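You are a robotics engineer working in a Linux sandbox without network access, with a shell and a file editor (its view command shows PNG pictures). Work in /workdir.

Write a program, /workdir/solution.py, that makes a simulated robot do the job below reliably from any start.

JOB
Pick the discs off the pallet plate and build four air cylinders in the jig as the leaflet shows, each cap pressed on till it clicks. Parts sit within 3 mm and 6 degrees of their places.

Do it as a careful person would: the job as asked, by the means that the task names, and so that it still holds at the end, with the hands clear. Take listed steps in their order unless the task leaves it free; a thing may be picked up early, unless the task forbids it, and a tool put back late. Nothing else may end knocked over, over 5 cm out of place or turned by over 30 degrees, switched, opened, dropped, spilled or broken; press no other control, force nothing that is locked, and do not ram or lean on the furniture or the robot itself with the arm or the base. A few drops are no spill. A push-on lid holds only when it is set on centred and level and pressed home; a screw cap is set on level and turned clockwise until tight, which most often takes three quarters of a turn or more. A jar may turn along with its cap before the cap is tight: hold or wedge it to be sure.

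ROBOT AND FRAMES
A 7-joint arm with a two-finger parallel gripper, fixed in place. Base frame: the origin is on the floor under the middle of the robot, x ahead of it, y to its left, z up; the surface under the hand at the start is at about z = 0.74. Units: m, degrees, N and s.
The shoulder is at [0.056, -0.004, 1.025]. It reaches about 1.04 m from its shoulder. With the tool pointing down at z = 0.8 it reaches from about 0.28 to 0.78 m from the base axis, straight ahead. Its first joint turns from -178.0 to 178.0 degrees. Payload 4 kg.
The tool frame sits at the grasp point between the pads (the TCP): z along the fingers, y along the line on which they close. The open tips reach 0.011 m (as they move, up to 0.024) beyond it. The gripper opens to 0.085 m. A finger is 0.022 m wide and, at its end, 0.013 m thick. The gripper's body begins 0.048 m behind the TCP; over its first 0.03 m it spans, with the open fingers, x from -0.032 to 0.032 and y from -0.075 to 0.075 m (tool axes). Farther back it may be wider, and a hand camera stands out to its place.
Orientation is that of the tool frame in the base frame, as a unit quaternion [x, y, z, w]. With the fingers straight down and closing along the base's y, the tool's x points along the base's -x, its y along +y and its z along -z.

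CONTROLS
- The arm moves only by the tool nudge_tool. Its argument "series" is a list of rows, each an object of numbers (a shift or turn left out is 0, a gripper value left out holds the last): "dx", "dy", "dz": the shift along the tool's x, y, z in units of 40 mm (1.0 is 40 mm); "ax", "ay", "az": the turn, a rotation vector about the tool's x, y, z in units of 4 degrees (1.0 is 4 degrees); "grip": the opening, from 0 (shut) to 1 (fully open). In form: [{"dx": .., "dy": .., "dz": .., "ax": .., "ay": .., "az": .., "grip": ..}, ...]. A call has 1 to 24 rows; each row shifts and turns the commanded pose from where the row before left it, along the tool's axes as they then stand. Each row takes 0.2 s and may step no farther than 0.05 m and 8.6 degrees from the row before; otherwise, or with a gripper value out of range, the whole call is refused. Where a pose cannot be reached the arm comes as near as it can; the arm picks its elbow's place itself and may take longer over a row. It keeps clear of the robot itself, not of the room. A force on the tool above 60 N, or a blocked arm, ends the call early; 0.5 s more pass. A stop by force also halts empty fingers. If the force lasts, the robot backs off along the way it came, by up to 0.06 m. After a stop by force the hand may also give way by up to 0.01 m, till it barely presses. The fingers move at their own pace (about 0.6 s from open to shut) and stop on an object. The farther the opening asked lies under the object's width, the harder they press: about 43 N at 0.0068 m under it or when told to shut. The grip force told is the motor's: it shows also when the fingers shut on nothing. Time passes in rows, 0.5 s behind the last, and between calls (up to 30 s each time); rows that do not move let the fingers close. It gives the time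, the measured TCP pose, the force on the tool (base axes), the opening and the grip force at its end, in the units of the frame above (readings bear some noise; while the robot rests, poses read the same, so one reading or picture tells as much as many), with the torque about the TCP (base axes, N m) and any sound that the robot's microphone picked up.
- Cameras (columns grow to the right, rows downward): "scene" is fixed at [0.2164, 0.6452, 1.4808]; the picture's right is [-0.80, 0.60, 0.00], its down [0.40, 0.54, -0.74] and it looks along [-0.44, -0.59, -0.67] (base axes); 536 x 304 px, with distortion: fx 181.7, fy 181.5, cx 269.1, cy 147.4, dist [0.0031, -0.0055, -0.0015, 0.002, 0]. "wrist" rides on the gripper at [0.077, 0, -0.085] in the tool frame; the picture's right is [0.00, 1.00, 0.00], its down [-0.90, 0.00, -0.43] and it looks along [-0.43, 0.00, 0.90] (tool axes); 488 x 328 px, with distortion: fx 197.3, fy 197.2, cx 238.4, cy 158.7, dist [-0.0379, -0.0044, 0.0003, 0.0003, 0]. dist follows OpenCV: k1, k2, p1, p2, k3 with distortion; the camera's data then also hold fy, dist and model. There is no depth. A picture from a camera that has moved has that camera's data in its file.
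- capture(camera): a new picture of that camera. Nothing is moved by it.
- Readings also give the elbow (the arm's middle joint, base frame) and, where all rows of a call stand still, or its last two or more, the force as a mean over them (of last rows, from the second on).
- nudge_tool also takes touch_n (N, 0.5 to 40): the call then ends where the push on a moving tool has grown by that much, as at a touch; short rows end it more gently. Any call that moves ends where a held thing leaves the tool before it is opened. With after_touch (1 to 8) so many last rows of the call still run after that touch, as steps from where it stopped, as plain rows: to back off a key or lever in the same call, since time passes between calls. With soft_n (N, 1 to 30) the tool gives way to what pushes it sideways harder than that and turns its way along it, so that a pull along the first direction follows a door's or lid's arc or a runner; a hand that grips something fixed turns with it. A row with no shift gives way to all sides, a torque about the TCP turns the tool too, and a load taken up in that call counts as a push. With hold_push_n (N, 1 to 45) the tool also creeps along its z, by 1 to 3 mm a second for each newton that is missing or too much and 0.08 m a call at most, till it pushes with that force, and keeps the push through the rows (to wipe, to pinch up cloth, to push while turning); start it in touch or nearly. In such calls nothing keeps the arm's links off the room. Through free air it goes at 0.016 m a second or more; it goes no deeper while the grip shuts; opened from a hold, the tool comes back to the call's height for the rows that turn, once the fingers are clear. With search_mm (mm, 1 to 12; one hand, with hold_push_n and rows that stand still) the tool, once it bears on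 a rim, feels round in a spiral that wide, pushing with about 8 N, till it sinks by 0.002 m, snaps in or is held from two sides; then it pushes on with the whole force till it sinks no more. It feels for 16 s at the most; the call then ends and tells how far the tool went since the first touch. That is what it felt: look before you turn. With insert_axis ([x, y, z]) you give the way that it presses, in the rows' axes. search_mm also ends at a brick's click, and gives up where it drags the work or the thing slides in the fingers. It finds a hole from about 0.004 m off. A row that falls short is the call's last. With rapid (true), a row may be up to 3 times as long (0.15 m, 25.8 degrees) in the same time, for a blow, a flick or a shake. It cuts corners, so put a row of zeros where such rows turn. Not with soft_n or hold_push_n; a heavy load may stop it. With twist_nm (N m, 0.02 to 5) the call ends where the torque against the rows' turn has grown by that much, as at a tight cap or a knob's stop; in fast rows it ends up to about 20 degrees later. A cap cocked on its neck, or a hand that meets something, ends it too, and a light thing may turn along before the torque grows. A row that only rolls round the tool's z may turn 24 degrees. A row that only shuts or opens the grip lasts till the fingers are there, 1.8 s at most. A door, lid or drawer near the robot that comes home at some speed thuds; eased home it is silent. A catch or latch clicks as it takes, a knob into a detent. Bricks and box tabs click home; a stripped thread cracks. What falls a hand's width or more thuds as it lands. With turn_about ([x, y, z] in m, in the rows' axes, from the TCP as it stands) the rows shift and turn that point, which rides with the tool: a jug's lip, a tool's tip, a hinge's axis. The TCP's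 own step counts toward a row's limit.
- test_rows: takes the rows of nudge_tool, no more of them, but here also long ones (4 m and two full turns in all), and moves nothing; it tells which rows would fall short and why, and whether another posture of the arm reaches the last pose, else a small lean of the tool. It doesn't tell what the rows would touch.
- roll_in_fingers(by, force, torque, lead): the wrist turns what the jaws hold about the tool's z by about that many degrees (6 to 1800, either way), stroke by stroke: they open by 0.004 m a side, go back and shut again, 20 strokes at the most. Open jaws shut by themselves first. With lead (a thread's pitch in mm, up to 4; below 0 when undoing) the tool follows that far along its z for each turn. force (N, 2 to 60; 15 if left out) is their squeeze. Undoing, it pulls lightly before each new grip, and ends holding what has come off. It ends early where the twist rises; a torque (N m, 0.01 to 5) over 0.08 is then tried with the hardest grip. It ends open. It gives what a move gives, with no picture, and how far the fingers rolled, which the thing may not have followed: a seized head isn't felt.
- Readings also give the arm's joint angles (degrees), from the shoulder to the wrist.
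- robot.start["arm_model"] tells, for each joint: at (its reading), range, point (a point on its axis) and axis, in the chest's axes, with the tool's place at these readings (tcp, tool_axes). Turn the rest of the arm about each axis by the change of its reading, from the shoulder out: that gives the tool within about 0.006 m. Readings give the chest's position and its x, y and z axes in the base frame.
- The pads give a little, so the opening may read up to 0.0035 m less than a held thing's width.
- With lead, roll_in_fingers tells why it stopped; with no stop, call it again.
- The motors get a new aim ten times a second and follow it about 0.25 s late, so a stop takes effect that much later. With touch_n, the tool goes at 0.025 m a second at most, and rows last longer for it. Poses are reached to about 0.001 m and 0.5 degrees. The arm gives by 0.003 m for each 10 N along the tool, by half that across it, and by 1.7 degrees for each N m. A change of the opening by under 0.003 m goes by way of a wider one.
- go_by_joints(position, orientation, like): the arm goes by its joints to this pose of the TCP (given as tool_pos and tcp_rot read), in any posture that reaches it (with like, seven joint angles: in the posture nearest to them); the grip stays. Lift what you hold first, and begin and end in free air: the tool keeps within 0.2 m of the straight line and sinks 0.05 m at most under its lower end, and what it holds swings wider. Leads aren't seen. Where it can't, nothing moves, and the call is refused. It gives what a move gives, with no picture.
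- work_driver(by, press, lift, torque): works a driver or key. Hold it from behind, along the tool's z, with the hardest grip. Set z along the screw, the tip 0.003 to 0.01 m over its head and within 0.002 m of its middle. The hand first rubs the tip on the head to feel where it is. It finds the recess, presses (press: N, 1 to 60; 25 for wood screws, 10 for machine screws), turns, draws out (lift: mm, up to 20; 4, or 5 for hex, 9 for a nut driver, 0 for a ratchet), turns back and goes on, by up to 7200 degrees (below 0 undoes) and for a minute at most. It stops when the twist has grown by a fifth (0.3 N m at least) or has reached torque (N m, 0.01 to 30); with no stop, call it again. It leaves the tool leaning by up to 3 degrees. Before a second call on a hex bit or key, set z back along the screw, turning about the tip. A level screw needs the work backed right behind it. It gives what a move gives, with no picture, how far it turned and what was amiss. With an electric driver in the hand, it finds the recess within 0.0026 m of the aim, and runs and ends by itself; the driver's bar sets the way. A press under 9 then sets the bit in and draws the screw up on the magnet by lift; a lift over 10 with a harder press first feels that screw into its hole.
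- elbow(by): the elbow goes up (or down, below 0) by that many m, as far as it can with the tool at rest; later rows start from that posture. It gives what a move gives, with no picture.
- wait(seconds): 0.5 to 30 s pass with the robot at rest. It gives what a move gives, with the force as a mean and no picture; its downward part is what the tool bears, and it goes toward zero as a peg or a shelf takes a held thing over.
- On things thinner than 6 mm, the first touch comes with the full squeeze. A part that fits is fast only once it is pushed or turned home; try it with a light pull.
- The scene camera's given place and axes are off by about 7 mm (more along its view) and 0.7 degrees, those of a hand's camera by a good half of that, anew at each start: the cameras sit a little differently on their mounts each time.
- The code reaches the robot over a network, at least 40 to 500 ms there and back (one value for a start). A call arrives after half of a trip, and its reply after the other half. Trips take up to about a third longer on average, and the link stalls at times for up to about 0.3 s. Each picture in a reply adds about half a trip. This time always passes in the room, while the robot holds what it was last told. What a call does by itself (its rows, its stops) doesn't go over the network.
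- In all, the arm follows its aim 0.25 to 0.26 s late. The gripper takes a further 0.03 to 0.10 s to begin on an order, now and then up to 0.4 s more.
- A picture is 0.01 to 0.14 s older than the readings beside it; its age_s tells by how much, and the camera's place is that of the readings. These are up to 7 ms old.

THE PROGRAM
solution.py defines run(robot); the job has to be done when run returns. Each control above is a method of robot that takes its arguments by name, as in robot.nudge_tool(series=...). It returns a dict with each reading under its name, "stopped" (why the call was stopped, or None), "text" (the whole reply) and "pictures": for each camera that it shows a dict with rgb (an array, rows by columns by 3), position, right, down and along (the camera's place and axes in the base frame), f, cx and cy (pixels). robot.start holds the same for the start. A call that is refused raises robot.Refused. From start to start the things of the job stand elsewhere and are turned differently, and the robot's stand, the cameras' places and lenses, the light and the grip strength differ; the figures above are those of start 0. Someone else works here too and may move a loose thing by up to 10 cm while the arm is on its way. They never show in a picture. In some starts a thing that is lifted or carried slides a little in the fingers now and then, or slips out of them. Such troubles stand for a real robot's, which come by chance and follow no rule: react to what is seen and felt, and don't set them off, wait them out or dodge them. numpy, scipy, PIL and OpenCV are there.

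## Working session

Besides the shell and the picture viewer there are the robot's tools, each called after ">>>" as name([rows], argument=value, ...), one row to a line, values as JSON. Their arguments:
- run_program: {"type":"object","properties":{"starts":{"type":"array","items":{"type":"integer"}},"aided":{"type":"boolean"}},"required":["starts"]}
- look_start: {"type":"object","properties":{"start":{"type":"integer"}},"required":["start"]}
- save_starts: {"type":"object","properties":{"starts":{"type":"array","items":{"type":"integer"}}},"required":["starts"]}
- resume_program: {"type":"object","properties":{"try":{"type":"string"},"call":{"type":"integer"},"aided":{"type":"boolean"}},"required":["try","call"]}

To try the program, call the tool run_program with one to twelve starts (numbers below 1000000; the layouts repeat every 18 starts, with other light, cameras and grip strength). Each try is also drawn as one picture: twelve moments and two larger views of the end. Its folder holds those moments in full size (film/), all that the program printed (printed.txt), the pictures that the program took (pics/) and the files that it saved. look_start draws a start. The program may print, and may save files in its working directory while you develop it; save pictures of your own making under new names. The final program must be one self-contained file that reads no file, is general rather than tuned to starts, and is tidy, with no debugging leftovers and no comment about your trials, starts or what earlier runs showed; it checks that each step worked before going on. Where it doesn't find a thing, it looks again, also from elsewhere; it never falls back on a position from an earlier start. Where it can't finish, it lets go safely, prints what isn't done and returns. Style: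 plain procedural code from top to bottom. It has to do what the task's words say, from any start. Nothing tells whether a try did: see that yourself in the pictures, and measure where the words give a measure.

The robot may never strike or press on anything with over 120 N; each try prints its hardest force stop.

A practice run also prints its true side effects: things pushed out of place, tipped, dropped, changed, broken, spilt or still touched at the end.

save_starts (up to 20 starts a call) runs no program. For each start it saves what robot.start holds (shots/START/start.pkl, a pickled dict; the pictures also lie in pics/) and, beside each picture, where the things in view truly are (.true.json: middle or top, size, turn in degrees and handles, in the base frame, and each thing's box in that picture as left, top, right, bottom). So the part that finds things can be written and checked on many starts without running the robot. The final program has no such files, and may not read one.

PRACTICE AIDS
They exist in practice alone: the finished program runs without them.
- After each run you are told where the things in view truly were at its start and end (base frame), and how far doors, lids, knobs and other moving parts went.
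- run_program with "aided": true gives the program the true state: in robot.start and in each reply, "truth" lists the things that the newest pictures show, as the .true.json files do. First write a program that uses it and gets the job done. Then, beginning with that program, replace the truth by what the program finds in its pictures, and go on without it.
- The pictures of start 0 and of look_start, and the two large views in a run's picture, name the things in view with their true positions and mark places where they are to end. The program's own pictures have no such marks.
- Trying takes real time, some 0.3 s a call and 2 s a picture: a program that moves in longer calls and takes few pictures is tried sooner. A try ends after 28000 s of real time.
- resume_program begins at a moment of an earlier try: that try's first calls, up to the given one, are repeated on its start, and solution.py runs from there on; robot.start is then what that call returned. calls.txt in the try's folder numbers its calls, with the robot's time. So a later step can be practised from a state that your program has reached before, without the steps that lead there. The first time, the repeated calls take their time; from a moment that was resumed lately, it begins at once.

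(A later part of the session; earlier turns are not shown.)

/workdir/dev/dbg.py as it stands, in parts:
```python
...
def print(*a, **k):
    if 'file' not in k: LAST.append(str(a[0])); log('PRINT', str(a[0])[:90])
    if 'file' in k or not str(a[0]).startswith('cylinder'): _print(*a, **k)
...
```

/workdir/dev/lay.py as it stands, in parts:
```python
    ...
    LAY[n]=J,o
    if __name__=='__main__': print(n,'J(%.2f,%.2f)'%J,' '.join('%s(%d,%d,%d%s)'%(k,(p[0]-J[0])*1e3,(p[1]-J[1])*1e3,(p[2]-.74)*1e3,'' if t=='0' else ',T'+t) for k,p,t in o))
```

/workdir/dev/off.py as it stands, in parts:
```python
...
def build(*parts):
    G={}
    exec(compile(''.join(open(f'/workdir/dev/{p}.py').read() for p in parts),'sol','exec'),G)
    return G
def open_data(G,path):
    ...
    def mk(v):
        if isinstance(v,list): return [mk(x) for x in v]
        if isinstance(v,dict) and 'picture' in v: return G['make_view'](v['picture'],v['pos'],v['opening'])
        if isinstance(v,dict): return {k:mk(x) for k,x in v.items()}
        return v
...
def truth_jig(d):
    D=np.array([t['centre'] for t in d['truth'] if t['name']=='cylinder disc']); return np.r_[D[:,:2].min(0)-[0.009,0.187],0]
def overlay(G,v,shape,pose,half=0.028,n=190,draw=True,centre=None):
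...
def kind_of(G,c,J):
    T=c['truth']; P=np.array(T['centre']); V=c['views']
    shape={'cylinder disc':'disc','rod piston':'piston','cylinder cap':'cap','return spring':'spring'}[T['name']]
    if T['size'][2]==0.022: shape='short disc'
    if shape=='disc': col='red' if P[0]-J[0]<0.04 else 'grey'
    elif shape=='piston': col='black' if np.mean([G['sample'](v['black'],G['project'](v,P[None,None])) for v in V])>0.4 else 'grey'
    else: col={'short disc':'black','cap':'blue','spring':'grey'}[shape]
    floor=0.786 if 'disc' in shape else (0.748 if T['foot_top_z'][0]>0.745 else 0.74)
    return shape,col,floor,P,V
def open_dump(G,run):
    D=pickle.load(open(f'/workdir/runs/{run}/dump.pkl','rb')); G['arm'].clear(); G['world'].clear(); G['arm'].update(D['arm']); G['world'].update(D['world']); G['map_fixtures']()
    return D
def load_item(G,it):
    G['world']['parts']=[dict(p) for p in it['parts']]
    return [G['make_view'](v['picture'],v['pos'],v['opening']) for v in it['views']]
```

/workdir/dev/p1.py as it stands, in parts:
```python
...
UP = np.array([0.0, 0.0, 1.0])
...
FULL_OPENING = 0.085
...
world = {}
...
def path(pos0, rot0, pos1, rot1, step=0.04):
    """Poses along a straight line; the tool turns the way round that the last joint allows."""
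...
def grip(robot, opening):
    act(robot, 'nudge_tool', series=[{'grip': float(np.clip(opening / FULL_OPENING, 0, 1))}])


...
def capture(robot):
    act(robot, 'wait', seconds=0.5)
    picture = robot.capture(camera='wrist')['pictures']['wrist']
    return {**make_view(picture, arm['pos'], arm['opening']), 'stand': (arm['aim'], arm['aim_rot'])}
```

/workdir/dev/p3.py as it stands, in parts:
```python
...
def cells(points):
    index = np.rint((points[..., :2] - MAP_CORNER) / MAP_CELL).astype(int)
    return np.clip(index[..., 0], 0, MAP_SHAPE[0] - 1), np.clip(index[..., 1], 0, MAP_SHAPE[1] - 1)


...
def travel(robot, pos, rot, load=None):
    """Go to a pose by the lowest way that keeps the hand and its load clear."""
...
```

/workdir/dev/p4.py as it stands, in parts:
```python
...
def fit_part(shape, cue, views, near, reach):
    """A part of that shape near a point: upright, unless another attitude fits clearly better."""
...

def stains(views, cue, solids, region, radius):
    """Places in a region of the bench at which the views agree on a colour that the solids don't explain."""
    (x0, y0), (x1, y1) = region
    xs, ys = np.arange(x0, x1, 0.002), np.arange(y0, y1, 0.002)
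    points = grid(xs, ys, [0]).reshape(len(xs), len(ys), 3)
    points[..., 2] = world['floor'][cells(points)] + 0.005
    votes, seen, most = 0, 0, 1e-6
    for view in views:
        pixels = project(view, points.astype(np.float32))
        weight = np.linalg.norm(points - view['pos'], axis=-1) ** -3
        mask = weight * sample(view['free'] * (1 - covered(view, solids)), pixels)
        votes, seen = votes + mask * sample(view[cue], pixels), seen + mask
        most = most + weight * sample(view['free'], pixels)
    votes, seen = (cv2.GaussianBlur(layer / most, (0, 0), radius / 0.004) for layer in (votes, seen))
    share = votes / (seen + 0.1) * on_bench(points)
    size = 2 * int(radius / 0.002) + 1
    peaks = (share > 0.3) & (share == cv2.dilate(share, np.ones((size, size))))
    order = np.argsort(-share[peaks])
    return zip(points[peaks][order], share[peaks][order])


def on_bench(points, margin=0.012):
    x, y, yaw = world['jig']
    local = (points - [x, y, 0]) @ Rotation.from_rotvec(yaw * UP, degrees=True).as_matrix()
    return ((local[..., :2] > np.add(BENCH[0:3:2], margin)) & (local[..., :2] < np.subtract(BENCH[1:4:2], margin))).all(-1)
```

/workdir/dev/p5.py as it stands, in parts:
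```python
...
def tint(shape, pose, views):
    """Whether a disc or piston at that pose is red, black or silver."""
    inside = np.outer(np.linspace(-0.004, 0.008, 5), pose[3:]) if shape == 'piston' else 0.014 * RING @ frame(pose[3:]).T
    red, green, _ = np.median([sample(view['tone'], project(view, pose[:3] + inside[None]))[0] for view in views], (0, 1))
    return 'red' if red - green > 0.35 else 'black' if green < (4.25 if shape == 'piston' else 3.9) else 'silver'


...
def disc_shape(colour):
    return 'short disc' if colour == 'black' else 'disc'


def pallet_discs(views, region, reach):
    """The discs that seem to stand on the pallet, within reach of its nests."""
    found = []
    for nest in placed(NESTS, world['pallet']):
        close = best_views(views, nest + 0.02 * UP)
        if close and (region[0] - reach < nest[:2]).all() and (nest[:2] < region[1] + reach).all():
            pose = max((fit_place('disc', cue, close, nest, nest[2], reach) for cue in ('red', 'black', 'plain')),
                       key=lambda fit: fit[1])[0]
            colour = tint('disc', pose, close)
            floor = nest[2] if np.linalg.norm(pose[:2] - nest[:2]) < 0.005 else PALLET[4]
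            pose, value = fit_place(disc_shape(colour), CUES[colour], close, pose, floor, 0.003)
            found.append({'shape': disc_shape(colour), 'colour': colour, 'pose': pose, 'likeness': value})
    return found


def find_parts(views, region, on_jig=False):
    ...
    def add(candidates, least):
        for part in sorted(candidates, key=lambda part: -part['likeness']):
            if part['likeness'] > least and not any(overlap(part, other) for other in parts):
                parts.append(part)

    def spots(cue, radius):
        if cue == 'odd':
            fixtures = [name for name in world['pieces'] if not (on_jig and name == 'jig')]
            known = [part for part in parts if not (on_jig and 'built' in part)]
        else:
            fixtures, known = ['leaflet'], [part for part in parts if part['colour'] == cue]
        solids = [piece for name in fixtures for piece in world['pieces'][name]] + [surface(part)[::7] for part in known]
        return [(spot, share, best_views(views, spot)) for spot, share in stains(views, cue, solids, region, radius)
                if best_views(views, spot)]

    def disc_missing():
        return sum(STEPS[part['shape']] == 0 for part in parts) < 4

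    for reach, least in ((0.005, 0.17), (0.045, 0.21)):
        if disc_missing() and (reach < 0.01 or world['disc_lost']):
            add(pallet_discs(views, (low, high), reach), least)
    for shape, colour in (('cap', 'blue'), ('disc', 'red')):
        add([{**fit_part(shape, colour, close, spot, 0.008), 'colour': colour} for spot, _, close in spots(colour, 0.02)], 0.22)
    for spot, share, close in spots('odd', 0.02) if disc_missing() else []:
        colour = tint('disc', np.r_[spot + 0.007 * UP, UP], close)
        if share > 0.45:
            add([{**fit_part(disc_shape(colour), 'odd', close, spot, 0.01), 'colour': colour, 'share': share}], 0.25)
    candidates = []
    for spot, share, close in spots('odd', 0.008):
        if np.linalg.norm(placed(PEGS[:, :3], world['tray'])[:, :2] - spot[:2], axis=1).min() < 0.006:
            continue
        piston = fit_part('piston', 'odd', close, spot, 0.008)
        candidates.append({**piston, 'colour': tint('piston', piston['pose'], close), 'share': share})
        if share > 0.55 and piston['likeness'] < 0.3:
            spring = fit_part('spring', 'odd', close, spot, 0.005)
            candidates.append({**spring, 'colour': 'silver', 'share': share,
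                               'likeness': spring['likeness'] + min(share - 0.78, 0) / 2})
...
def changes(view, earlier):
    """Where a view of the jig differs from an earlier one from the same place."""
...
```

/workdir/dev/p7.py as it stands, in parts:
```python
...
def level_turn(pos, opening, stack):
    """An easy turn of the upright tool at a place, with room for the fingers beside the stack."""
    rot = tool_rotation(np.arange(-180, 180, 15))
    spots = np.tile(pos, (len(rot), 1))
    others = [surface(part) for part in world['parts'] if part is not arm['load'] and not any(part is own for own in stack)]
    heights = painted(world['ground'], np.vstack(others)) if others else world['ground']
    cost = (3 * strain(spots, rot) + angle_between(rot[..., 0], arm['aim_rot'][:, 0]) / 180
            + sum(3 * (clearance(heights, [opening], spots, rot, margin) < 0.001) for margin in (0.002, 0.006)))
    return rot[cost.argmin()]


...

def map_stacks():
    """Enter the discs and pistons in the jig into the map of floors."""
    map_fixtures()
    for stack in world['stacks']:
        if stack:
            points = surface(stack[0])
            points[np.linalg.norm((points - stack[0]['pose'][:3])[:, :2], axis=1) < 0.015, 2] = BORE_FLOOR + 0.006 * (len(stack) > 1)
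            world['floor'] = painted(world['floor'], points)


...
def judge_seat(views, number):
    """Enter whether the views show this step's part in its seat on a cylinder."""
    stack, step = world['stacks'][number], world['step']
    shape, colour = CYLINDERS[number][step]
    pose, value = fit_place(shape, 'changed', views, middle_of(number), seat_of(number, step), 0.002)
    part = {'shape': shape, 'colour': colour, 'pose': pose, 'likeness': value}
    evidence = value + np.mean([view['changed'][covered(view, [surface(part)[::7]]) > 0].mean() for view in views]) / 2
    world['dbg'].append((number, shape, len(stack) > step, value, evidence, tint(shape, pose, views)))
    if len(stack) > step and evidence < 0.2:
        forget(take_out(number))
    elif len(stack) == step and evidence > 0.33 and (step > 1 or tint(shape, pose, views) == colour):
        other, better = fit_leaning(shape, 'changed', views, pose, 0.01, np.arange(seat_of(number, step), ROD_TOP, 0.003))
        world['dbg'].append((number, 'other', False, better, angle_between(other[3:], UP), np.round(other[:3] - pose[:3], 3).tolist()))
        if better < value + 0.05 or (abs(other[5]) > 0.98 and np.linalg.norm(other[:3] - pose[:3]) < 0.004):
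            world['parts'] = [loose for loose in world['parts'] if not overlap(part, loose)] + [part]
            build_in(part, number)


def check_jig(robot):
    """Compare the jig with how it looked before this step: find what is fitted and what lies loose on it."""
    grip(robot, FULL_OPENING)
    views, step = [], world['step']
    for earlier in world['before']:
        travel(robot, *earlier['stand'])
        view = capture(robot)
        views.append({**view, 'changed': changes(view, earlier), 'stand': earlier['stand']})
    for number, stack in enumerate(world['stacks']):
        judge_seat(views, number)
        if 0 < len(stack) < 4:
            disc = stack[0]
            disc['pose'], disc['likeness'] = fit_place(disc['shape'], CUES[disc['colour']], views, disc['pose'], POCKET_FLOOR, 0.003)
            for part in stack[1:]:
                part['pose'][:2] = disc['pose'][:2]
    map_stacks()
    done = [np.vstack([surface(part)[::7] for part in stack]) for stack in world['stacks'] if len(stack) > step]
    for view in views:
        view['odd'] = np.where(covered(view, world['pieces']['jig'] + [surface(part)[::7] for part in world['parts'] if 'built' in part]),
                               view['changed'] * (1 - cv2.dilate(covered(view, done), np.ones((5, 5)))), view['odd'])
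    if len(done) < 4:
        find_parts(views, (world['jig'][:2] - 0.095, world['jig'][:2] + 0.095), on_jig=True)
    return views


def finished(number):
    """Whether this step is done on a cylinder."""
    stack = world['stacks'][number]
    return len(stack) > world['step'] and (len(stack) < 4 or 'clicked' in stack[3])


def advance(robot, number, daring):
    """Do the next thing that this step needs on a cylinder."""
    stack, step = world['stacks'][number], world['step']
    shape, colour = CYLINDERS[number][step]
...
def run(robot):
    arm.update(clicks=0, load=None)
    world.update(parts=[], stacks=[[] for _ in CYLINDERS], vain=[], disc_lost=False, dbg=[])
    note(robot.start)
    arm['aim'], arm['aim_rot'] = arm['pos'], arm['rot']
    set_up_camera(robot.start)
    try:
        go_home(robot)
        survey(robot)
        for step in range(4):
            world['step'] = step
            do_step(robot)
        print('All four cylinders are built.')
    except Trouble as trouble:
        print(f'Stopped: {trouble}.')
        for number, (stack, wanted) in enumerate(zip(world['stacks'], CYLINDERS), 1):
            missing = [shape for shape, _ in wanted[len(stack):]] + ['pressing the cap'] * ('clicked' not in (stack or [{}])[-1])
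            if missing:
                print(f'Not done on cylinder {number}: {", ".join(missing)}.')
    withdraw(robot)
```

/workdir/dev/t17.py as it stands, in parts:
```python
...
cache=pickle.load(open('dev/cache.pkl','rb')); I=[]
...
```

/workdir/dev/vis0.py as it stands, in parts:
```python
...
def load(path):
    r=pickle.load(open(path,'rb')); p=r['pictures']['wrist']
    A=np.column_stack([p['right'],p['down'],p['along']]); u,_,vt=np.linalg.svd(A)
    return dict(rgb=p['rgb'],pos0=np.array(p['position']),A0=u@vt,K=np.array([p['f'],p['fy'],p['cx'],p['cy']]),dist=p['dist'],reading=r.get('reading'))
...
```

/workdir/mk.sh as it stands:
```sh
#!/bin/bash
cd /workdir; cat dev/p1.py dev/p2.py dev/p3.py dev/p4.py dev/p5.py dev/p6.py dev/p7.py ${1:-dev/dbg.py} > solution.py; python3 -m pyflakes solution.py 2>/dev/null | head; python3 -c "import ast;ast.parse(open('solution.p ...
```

View /workdir/v/a.png

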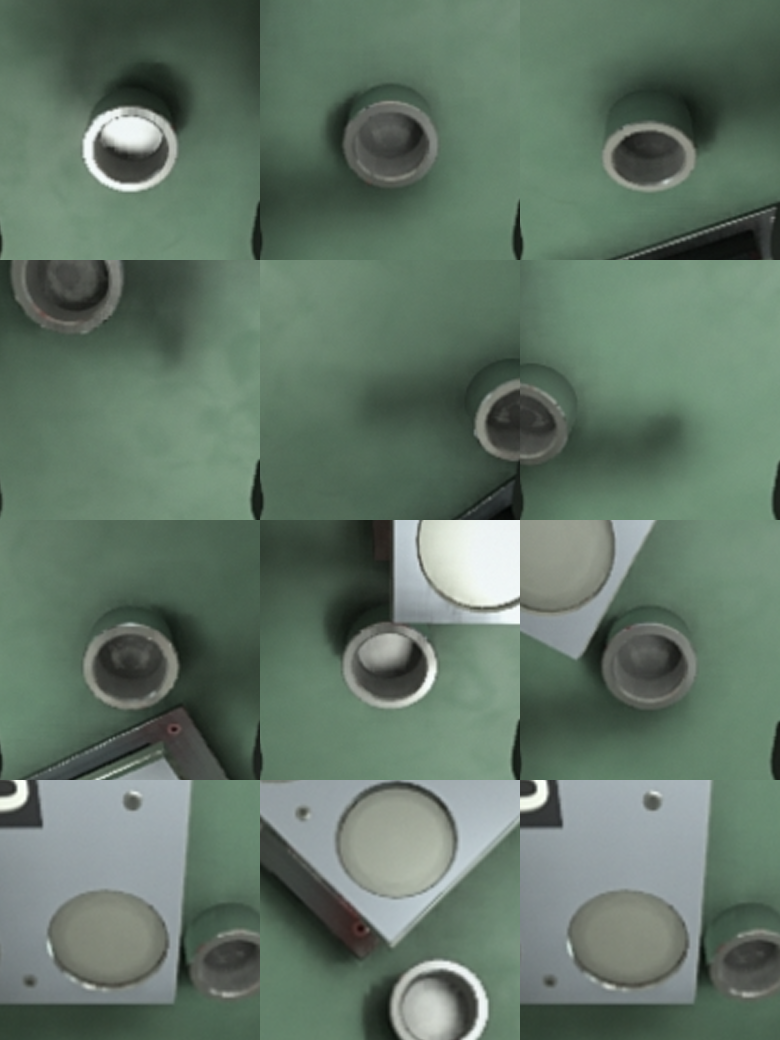

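```bash
cd /workdir && cat > dev/t29.py <<'E'
import sys; sys.path.insert(0,'dev')
from off import *
import cv2
G=build('p1','p2','p3','p4','p5','p6','p7')
rows=[]
for a in sys.argv[1:]:
    run,c,x,y,z=a.split(',')
    D=open_dump(G,run); J=G['world']['jig']
    it=[d for d in D['dump'] if d['call']==int(c)][0]
    V=load_item(G,it); cen=np.array([J[0]+float(x)/1e3,J[1]+float(y)/1e3,.74+float(z)/1e3])
    V=G['best_views'](V,cen) or V
    print(c,[(t['name'].split()[1],np.rint((t['centre']-np.r_[J[:2],.74])*1e3).tolist(),t['tilt']) for t in it['truth'] if np.abs(t['centre'][:2]-cen[:2]).max()<0.06])
    rows.append(np.hstack([overlay(G,v,'cap',np.r_[cen,0,0,1],0.04,170,False) for v in (V*3)[:3]]))
if len(rows)%2: rows.append(rows[0]*0)
cv2.imwrite('v/a.png',np.vstack([np.hstack(rows[k:k+2]) for k in range(0,len(rows),2)])[...,::-1])
E
python3 dev/t29.py 022_start24,119,-19,12,42 022_start24,386,-89,160,12 022_start24,494,-89,160,12 022_start24,547,-89,160,12 022_start24,87,71,187,57 022_start24,402,71,312,57 022_start26,94,71,187,57 022_start26,115,71,312,57 022_start26,541,-36,74,20 022_start26,148,9,310,59
```

```text
119 [('disc', [-19.0, 10.0, 43.0], 44), ('disc', [-38.0, 39.0, 28.0], 0)]
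386 [('disc', [-90.0, 160.0, 11.0], 0)]
494 [('disc', [-90.0, 160.0, 11.0], 0)]
547 [('disc', [-90.0, 160.0, 11.0], 0)]
87 [('disc', [71.0, 187.0, 57.0], 0)]
402 [('disc', [71.0, 313.0, 58.0], 0)]
94 [('disc', [72.0, 187.0, 57.0], 0)]
115 [('disc', [72.0, 313.0, 58.0], 0)]
541 [('disc', [-37.0, 39.0, 28.0], 0)]
148 []
```

View /workdir/v/a.png

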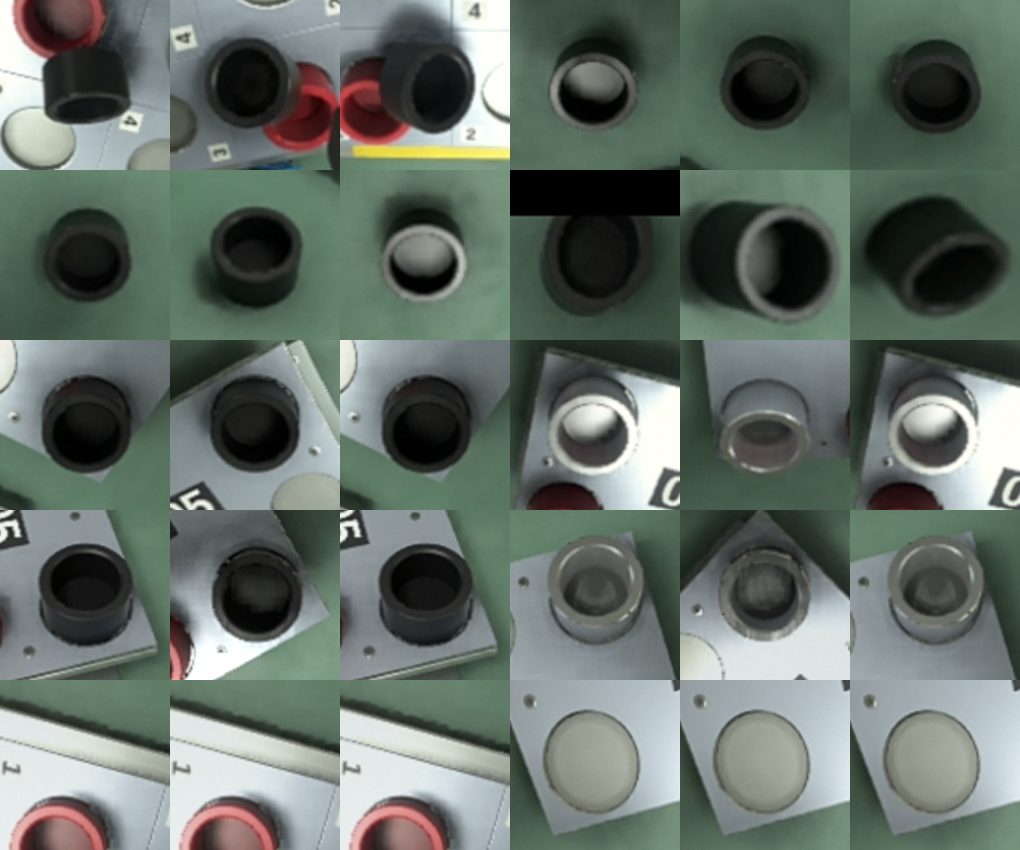

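```bash
cd /workdir && cp -r dev /tmp/dev_bak2 && python3 - <<'E'
import re
def sub(f,a,b):
    s=open(f).read(); assert s.count(a)==1,(f,a,s.count(a)); open(f,'w').write(s.replace(a,b))
sub('dev/p4.py','def stains(views, cue, solids, region, radius):\n    """Places in a region of the bench at which the views agree on a colour that the solids don\'t explain."""',
 'def stains(views, cue, solids, region, radius, level):\n    """Places at a level over the bench at which the views agree on a colour that the solids don\'t explain."""')
sub('dev/p4.py',"world['floor'][cells(points)] + 0.005","world['floor'][cells(points)] + level")
sub('dev/p5.py','def spots(cue, radius):','def spots(cue, radius, level):')
sub('dev/p5.py','stains(views, cue, solids, region, radius)','stains(views, cue, solids, region, radius, level)')
sub('dev/p5.py',"""    for shape, colour in (('cap', 'blue'), ('disc', 'red')):
        add([{**fit_part(shape, colour, close, spot, 0.008), 'colour': colour} for spot, _, close in spots(colour, 0.02)], 0.22)
    for spot, share, close in spots('odd', 0.02) if disc_missing() else []:
        colour = tint('disc', np.r_[spot + 0.007 * UP, UP], close)
        if share > 0.45:
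            add([{**fit_part(disc_shape(colour), 'odd', close, spot, 0.01), 'colour': colour, 'share': share}], 0.25)
""","""    for shape, colour, level in (('cap', 'blue', 0.005), ('disc', 'red', 0.018)):
        add([{**fit_part(shape, colour, close, spot, 0.008), 'colour': colour}
             for spot, _, close in spots(colour, 0.02, level)], 0.22)
    if disc_missing():
        add([{**fit_disc(close, spot), 'share': share} for spot, share, close in spots('odd', 0.02, 0.021) if share > 0.5], 0.25)
""")
sub('dev/p5.py',"spots('odd', 0.008):","spots('odd', 0.008, 0.005):")
sub('dev/p5.py',"def pallet_discs(","""def fit_disc(views, spot):
    \"\"\"A silver or black disc near a point.\"\"\"
    disc = fit_part('disc', 'odd', views, spot, 0.01)
    colour = tint('disc', disc['pose'], views)
    if colour == 'black':
        disc = fit_part('short disc', 'black', views, disc['pose'][:3], 0.005)
    return {**disc, 'colour': colour}


def pallet_discs(""")
sub('dev/p5.py',"if part['likeness'] > least and not any(","if part['likeness'] > least and on_bench(part['pose'][:3]) and not any(")
sub('dev/p7.py',"""def check_jig(robot):
    \"\"\"Compare the jig with how it looked before this step: find what is fitted and what lies loose on it.\"\"\"
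    grip(robot, FULL_OPENING)
    views, step = [], world['step']
    for earlier in world['before']:
        travel(robot, *earlier['stand'])
        view = capture(robot)
        views.append({**view, 'changed': changes(view, earlier), 'stand': earlier['stand']})
    for number""","""def read_jig(views):
    \"\"\"Find what is fitted and what lies loose on the jig, from how it has changed in this step.\"\"\"
    step = world['step']
    for view, earlier in zip(views, world['before']):
        view['changed'] = changes(view, earlier)
    for number""")
sub('dev/p7.py',"""on_jig=True)
    return views
""","""on_jig=True)


def check_jig(robot):
    \"\"\"Look at the jig from the same places as before this step.\"\"\"
    grip(robot, FULL_OPENING)
    views = []
    for earlier in world['before']:
        travel(robot, *earlier['stand'])
        views.append({**capture(robot), 'stand': earlier['stand']})
    read_jig(views)
    return views
""")
E
cat > dev/ev.py <<'E'
# replay the finder on a run's dumps; list misses and phantoms. usage: ev.py run [a-b] [v]
import sys; sys.path.insert(0,'/workdir/dev')
from off import *
G=build('p1','p2','p3','p4','p5','p6','p7'); W=G['world']
NM={'cylinder disc':'disc','rod piston':'piston','cylinder cap':'cap','return spring':'spring'}
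def replay(G,it):
    W=G['world']; G['map_fixtures'](); W['dbg']=[]
    V=load_item(G,it); J=W['jig']; W['disc_lost']=it.get('disc_lost',False); W['step']=it.get('step',0)
    W['stacks']=[sorted([p for p in W['parts'] if p.get('built')==n],key=lambda p:G['STEPS'][p['shape']]) for n in range(4)]
    for p in W['parts']: p['pose']=p['pose'].copy()
    if it['kind']=='check':
        W['before']=[G['make_view'](v['picture'],v['pos'],v['opening']) for v in it['before']]
        G['read_jig'](V); R=(J[:2]-.095,J[:2]+.095)
    else:
        if any(W['stacks']): G['map_stacks']()
        R=it['region']; G['find_parts'](V,R)
    return V,np.array(R)
if __name__=='__main__':
    run=sys.argv[1]; a,b=map(int,sys.argv[2].split('-')) if len(sys.argv)>2 else (0,9999); verbose=len(sys.argv)>3
    D=open_dump(G,run); J=W['jig']; O=np.r_[J[:2],.74]; known={}
    for it in D['dump']:
        if it['kind'] not in('find','check') or not a<=it['call']<=b or (it['kind']=='check' and 'before' not in it): continue
        V,R=replay(G,it); o=[]
        TT=[t for t in it['truth'] if t['name'] in NM]
        ins=lambda p,m=0.015:(p[:2]>R[0]+m).all() and (p[:2]<R[1]-m).all()
        for q in W['parts']:
            if 'built' in q or not ins(q['pose'],0): continue
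            C=[t for t in TT if NM[t['name']] in q['shape']]; k=[np.linalg.norm(t['centre']-q['pose'][:3]) for t in C]
            ok=k and min(k)<0.008; tilt=G['angle_between'](q['pose'][3:],G['UP'])
            d='%s%s%s T%d L%.2f/%.2f'%(q['colour'][0],q['shape'][:2].upper(),np.rint((q['pose'][:3]-O)*1e3).astype(int).tolist(),tilt,q['likeness'],q.get('share',0))
            if ok:
                T=C[np.argmin(k)]
                if verbose or min(k)>0.003 or abs(tilt-T['tilt'])>12 and q['shape']!='spring': o.append(d+' e%.1f T%d'%(min(k)*1e3,T['tilt']))
            elif len(V)<6 or verbose or q['likeness']<0.3: o.append('!'+d)
        for t in TT:
            if ins(np.array(t['centre'])) and not any(NM[t['name']] in q['shape'] and np.linalg.norm(t['centre']-q['pose'][:3])<0.008 for q in W['parts']):
                o.append('MISS %s%s T%d'%(NM[t['name']],np.rint((t['centre']-O)*1e3).astype(int).tolist(),t['tilt']))
        if o: print(it['call'],it['kind'][0],len(V),' | '.join(o).replace(', ',','),flush=True)
E
(timeout 550 python3 dev/ev.py 022_start26 130-600 v > v/e1.txt 2>&1 &) ; timeout 550 python3 dev/ev.py 022_start24 100-500 v > v/e2.txt 2>&1; sleep 20; cut -c1-230 v/e1.txt; echo; cut -c1-230 v/e2.txt; grep END runs/017*/log.txt runs/02[12]*/log.txt
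```

```text
139 f 3 MISS disc[-88,310,12] T0
148 f 3 rDI[9,187,59] T0 L0.60/0.00 e0.5 T0 | !sDI[9,310,59] T0 L0.19/0.00 | !sPI[-84,310,21] T35 L0.23/0.68 | MISS disc[-88,310,12] T0
165 f 3 rDI[9,187,59] T0 L0.60/0.00 e0.5 T0 | !sPI[-84,309,21] T41 L0.25/0.51 | !sSP[-83,330,8] T78 L0.22/0.68 | MISS disc[-88,310,12] T0
178 f 3 MISS disc[-44,343,12] T0
187 f 3 rDI[9,187,59] T0 L0.60/0.00 e0.5 T0 | !sPI[-45,343,17] T78 L0.22/0.52 | MISS disc[-44,343,12] T0
198 f 3 MISS disc[-44,343,12] T0
209 f 3 !sPI[-41,343,21] T33 L0.22/0.62 | MISS disc[-44,343,12] T0
258 f 15 !sPI[410,-546,21] T48 L0.23/0.38 | !sDI[2,324,62] T0 L0.20/0.00 | bCA[138,62,7] T10 L0.50/0.00 e1.0 T14 | bCA[80,-190,12] T0 L0.50/0.00 e0.3 T0 | bCA[123,-5,4] T0 L0.49/0.00 e0.6 T0 | bCA[-38,-284,12] T0 L0.43/0.00 e1.0 T
278 f 2 !sSP[-54,331,9] T31 L0.40/0.78 | !sSP[-21,353,8] T90 L0.28/0.59 | !sPI[-42,343,21] T49 L0.21/0.56
287 f 3 sDI[-40,343,13] T0 L0.29/0.50 e4.7 T0
299 f 3 MISS disc[-44,343,12] T0
309 f 3 !sPI[-42,344,27] T18 L0.21/0.66 | MISS disc[-44,343,12] T0
358 f 15 !sPI[410,-546,21] T48 L0.23/0.38 | rDI[11,186,59] T0 L0.58/0.00 e2.0 T0 | bCA[-38,-284,12] T0 L0.46/0.00 e0.5 T0 | bCA[123,-5,4] T0 L0.46/0.00 e0.6 T0 | bCA[80,-190,12] T0 L0.44/0.00 e0.2 T0 | bCA[140,61,4] T0 L0.39/0.00 
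370 c 3 !sPI[85,-87,12] T102 L0.21/0.55
384 f 3 MISS disc[-44,343,12] T0
394 f 3 !sPI[-41,343,21] T34 L0.23/0.58 | MISS disc[-44,343,12] T0
444 f 14 !sPI[410,-546,21] T48 L0.23/0.38 | rDI[9,187,59] T0 L0.57/0.00 e1.0 T0 | bCA[124,-5,4] T0 L0.51/0.00 e1.2 T0 | bCA[138,62,7] T10 L0.50/0.00 e0.8 T14 | bCA[-38,-284,12] T0 L0.47/0.00 e0.9 T0 | bCA[79,-190,12] T0 L0.44/0.00
454 c 3 !sSP[-53,81,8] T90 L0.23/0.75
469 f 3 MISS disc[-44,343,12] T0
479 f 3 !sPI[-41,343,21] T33 L0.22/0.61 | MISS disc[-44,343,12] T0
529 f 15 !sPI[410,-546,21] T48 L0.23/0.38 | !sPI[417,317,21] T47 L0.35/0.37 | !sPI[414,357,21] T46 L0.22/0.47 | rDI[9,188,59] T0 L0.62/0.00 e1.1 T0 | bCA[-38,-284,12] T0 L0.48/0.00 e0.5 T0 | bCA[123,-6,4] T0 L0.45/0.00 e0.7 T0 | b
541 c 3 !sDI[-8,74,36] T88 L0.39/0.53
549 f 2 rDI[10,187,59] T0 L0.54/0.00 e0.5 T0
571 f 3 !sPI[-32,95,37] T88 L0.21/0.35 | bCA[137,62,7] T11 L0.48/0.00 e0.7 T14 | bCA[122,-5,4] T0 L0.44/0.00 e0.3 T0 | rDI[25,24,35] T0 L0.57/0.00 e0.8 T0 | sPI[-21,-124,16] T0 L0.38/0.68 e0.6 T0 | sSP[115,69,6] T0 L0.36/0.83 e1.4
582 c 3 rDI[25,25,35] T0 L0.51/0.00 e0.8 T0
596 c 3 rDI[25,24,35] T0 L0.50/0.00 e0.7 T0

108 f 3 bCA[95,-36,9] T22 L0.48/0.00 e0.7 T24 | bCA[-14,96,14] T45 L0.36/0.00 e0.8 T46 | bPI[-39,-162,24] T1 L0.43/0.57 e1.2 T0 | MISS disc[-19,10,43] T44
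119 c 3 bCA[95,-36,9] T22 L0.48/0.00 e0.7 T24 | bSH[-18,11,42] T44 L0.42/0.73 e1.5 T44
166 f 15 rDI[9,314,59] T0 L0.59/0.00 e1.0 T0 | sDI[70,313,59] T0 L0.26/0.00 e1.2 T0 | bCA[-95,-228,4] T0 L0.46/0.00 e0.0 T0 | bCA[121,-404,4] T0 L0.46/0.00 e0.9 T0 | bCA[95,-36,10] T24 L0.44/0.00 e1.0 T24 | bCA[-15,96,12] T36 L0.4
176 c 3 !sPI[-47,88,31] T0 L0.21/0.30 | bSH[-18,12,43] T45 L0.42/0.74 e1.8 T44
222 f 15 rDI[8,313,59] T0 L0.58/0.00 e0.9 T0 | sDI[70,312,59] T0 L0.27/0.00 e1.8 T0 | bCA[-95,-228,4] T0 L0.48/0.00 e0.2 T0 | bCA[121,-404,4] T0 L0.47/0.00 e0.5 T0 | bCA[95,-36,10] T24 L0.46/0.00 e1.1 T24 | bCA[-15,96,13] T42 L0.4
232 c 3 !sPI[10,87,43] T29 L0.22/0.41 | bSH[-18,11,42] T45 L0.42/0.74 e1.2 T44
280 f 15 rDI[10,313,59] T0 L0.54/0.00 e0.7 T0 | sDI[71,313,59] T0 L0.27/0.00 e1.0 T0 | bCA[-95,-227,4] T0 L0.47/0.00 e0.3 T0 | bCA[121,-404,4] T0 L0.45/0.00 e0.2 T0 | bCA[95,-37,9] T21 L0.45/0.00 e1.0 T24 | bCA[-16,96,13] T40 L0.4
290 c 3 bSH[-18,12,43] T45 L0.40/0.74 e1.6 T44
338 f 15 rDI[9,313,59] T0 L0.64/0.00 e1.0 T0 | sDI[71,313,59] T0 L0.27/0.00 e0.7 T0 | bCA[-95,-227,4] T0 L0.46/0.00 e0.3 T0 | bCA[121,-404,4] T0 L0.46/0.00 e0.3 T0 | bCA[95,-36,9] T23 L0.45/0.00 e0.9 T24 | bCA[-15,100,17] T134 L0.
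349 c 3 !sPI[4,93,21] T39 L0.20/0.41 | bSH[-18,12,42] T44 L0.42/0.73 e1.8 T44
361 c 3 !sPI[4,93,21] T39 L0.20/0.41 | bSH[-18,11,42] T44 L0.42/0.73 e1.6 T44
386 f 3 MISS disc[-90,160,11] T0
395 f 3 bCA[-16,96,13] T41 L0.39/0.00 e1.0 T46 | bSH[-90,160,11] T0 L0.45/0.54 e0.1 T0
402 f 2 sDI[71,312,59] T0 L0.25/0.00 e1.3 T0
420 f 2 rDI[9,314,59] T0 L0.51/0.00 e0.7 T0
464 f 3 MISS disc[-90,160,11] T0
475 f 3 bCA[-16,96,13] T41 L0.40/0.00 e1.0 T46 | bSH[-90,160,11] T0 L0.44/0.54 e0.2 T0
485 f 3 MISS disc[-90,160,11] T0
494 f 3 bCA[-16,96,14] T42 L0.43/0.00 e1.0 T46 | bSH[-90,160,11] T0 L0.47/0.55 e0.2 T0
runs/017_start22/log.txt: 552 END cpu 121 time 930.1 wall 1058 {'go_by_joints': (9, 1), 'nudge_tool': (727, 366), 'wait': (86, 87), 'capture': (99, 87), 'elbow': (17, 11)}
runs/017_start48/log.txt: 751 END cpu 175 time 1412.8 wall 1480 {'go_by_joints': (8, 1), 'nudge_tool': (983, 475), 'wait': (122, 126), 'capture': (153, 126), 'elbow': (41, 23)}
runs/021_start27/log.txt: 329 END cpu 63 time None wall 425 {'go_by_joints': (6, 1), 'nudge_tool': (249, 207), 'wait': (42, 58), 'capture': (62, 58), 'elbow': (5, 5)}
runs/021_start34/log.txt: 286 END cpu 74 time 495.8 wall 408 {'go_by_joints': (2, 1), 'nudge_tool': (229, 168), 'wait': (38, 54), 'capture': (58, 54), 'elbow': (9, 9)}
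runs/022_start24/log.txt:1021 END cpu 498 time 2030.1 wall 2064 {'go_by_joints': (6, 1), 'nudge_tool': (912, 410), 'wait': (234, 287), 'capture': (342, 287), 'elbow': (53, 36)}
runs/022_start26/log.txt:1169 END cpu 558 time 2291.6 wall 2300 {'go_by_joints': (7, 1), 'nudge_tool': (1044, 487), 'wait': (243, 314), 'capture': (364, 314), 'elbow': (76, 53)}
```

```bash
cd /workdir && cat > dev/t30.py <<'E'
import sys; sys.path.insert(0,'dev')
from off import *
import cv2
G=build('p1','p2','p3','p4','p5','p6','p7')
rows=[]
for a in sys.argv[1:]:
    run,c,x,y,z=a.split(',')
    D=open_dump(G,run); J=G['world']['jig']
    it=[d for d in D['dump'] if d['call']==int(c)][0]
    V=load_item(G,it); cen=np.array([J[0]+float(x)/1e3,J[1]+float(y)/1e3,.74+float(z)/1e3])
    V=G['best_views'](V,cen) or V
    S=[p for n in G['world']['pieces'] for p in G['world']['pieces'][n]]
    print([(np.rint((s-np.r_[J[:2],.74])*1e3).tolist(),round(float(h),2)) for s,h in G['stains'](V,'odd',S,(cen[:2]-.06,cen[:2]+.06),0.02,0.021)], G['arm']['cast'])
    f=lambda v:overlay(G,v,'cap',np.r_[cen,0,0,1],0.04,170,False)
    rows.append(np.hstack([f(v) for v in (V*3)[:3]]+[f({**v,'rgb':(np.dstack([v['odd'],v['odd'],1-G['covered'](v,S)])*255).astype(np.uint8)}) for v in (V*3)[:3]]))
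cv2.imwrite('v/a.png',np.vstack(rows)[...,::-1])
E
python3 dev/t30.py 022_start24,386,-89,160,12 022_start26,139,-89,311,12 022_start26,198,-44,343,12
```

```text
[([-93.0, 160.0, 21.0], 0.37)] [-0.0102  0.     -0.0119]
[] [ 0.0038  0.     -0.0058]
[([-46.0, 339.0, 21.0], 0.3)] [ 0.0038  0.     -0.0058]
```

View /workdir/v/a.png

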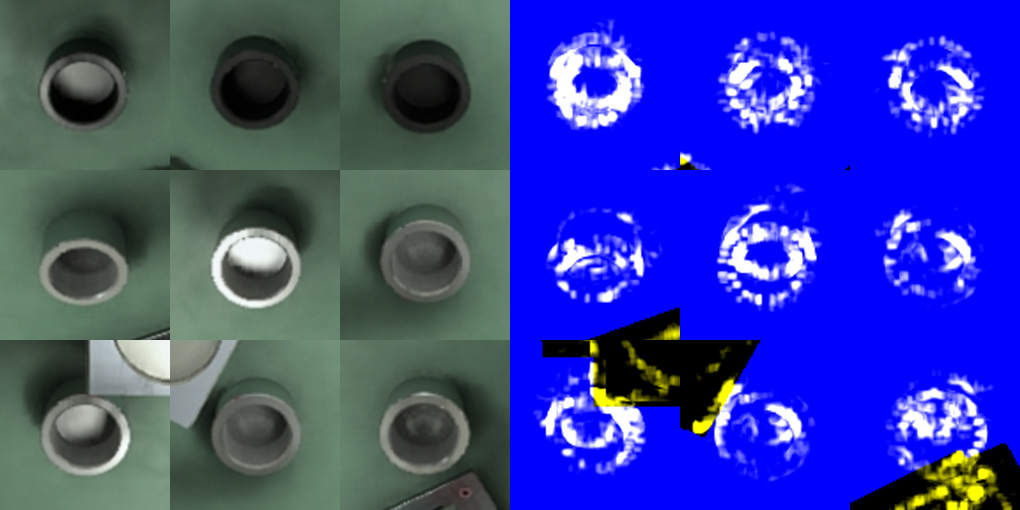

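```bash
cd /workdir && python3 -c "
import pickle; print(list(pickle.load(open('dev/cache.pkl','rb'))))"; for r in runs/01[3-9]* runs/02*; do ls -la $r/dump.pkl 2>/dev/null | awk '{printf "%s %dM; ", $9, $5/1e6}'; done; echo; (timeout 570 python3 dev/t17.py 0 20 s > v/old_s.txt 2>&1 &); timeout 570 python3 dev/t17.py 0 20 c > v/old_c.txt 2>&1; cut -c1-260 v/old_s.txt v/old_c.txt
```

```text
['runs/013_start30/data.pkl', 'runs/013_start31/data.pkl', 'runs/014_start32/data.pkl', 'runs/014_start35/data.pkl', 'runs/014_start38/data.pkl', 'runs/014_start40/data.pkl', 'runs/014_start42/data.pkl', 'runs/014_start44/data.pkl', 'runs/014_start47/data.pkl']
runs/016_start18/dump.pkl 221M; runs/016_start19/dump.pkl 89M; runs/017_start22/dump.pkl 41M; runs/017_start48/dump.pkl 60M; runs/018_start21/dump.pkl 25M; runs/018_start50/dump.pkl 26M; runs/019_start27/dump.pkl 24M; runs/019_start34/dump.pkl 21M; runs/020_start27/dump.pkl 20M; runs/020_start34/dump.pkl 14M; runs/021_start27/dump.pkl 19M; runs/021_start34/dump.pkl 22M; runs/022_start24/dump.pkl 137M; runs/022_start26/dump.pkl 150M; 
start30 20s sS 39/84 0.7 | bS 45 0.4 | rD 52 0.8 | rD 50 1.1 | sD 25 0.7 | sS 42/80 0.7 | sS 26/85 0.8T90:90 | sS 32/82 0.5 | sP 32/51 0.6 | sP 25/60 0.9T33:30 | bP 35/69 0.7 | bP 43/76 1.0T0:1
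start31 16s bP 31/56 0.9 | sS 38/79 0.7 | bS 45 0.5 | rD 50 0.9 | rD 54 0.8 | sD 28 0.7 | sP 29/40 0.5 | sS 35/74 0.5 | sP 36/43 0.6 | bP 32/62 0.8 | sS 26/83 2.8T35:40 | sS 36/66 0.8
start32 9s sS 32/80 1.0 | sS 35/82 0.8 | sS 34/82 0.9 | sP 26/43 3.5T0:10 | bP 32/65 0.6 | bP 38/71 0.8 | sS 34/73 0.7
start35 14s bS 44 0.6 | rD 54 0.6 | rD 52 0.7 | sD 20 0.8 | sS 39/80 0.6 | bP 26/67 0.5 | sS 26/72 0.5 | sS 32/79 0.7 | sP 26/48 0.9 | MISS return spring |  | MISS rod piston |  | sP 27/34 0.9
start38 15s sS 34/83 0.6 | bP 35/55 0.8T0:0 | sS 36/75 0.8 | sP 25/43 0.5 | sS 31/72 0.5 | sP 29/39 0.8 | sS 24/83 0.9T90:90 | bP 32/79 0.8 | bS 39 0.3 | rD 47 0.9 | rD 42 1.0 | sD 27 0.9
start40 13s bS 41 0.7 | rD 53 0.8 | rD 53 0.7 | sD 20 1.2 | bP 34/69 0.7 | sS 30/84 0.6 | sS 38/74 0.7 | sP 28/60 0.9 | sS 34/84 0.7 | sS 23/74 0.5 | sP 19/47 0.9T26:21 | bP 33/67 0.6
start42 17s bS 44 0.8 | rD 51 0.7 | rD 52 0.6 | sD 24 0.5 | MISS rod piston |  | sS 37/85 1.1 | bP 47/85 0.5 | sS 36/80 0.9 | sS 38/80 0.7 | sP 35/49 0.5 | sS 35/72 0.6 | bP 40/71 0.7
start44 16s sS 29/74 0.8 | sP 31/46 0.9 | sP 29/50 0.9 | sS 31/83 0.6 | sS 37/82 0.9 | sS 32/81 0.6 | bP 41/77 1.1 | bP 33/72 0.8 | rD 48 0.6 | bS 41 0.1 | sD 28 0.6 | rD 49 0.6
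start47 11s bS 47 0.4 | rD 51 0.6 | rD 47 0.9 | sD 28 0.5 | sP 26/44 0.7 | sS 34/83 0.6 | MISS rod piston |  | sS 30/77 0.9 | sP 31/50 0.7 | bP 35/70 0.8 | sS 35/82 0.8 | sS 32/81 0.9
```

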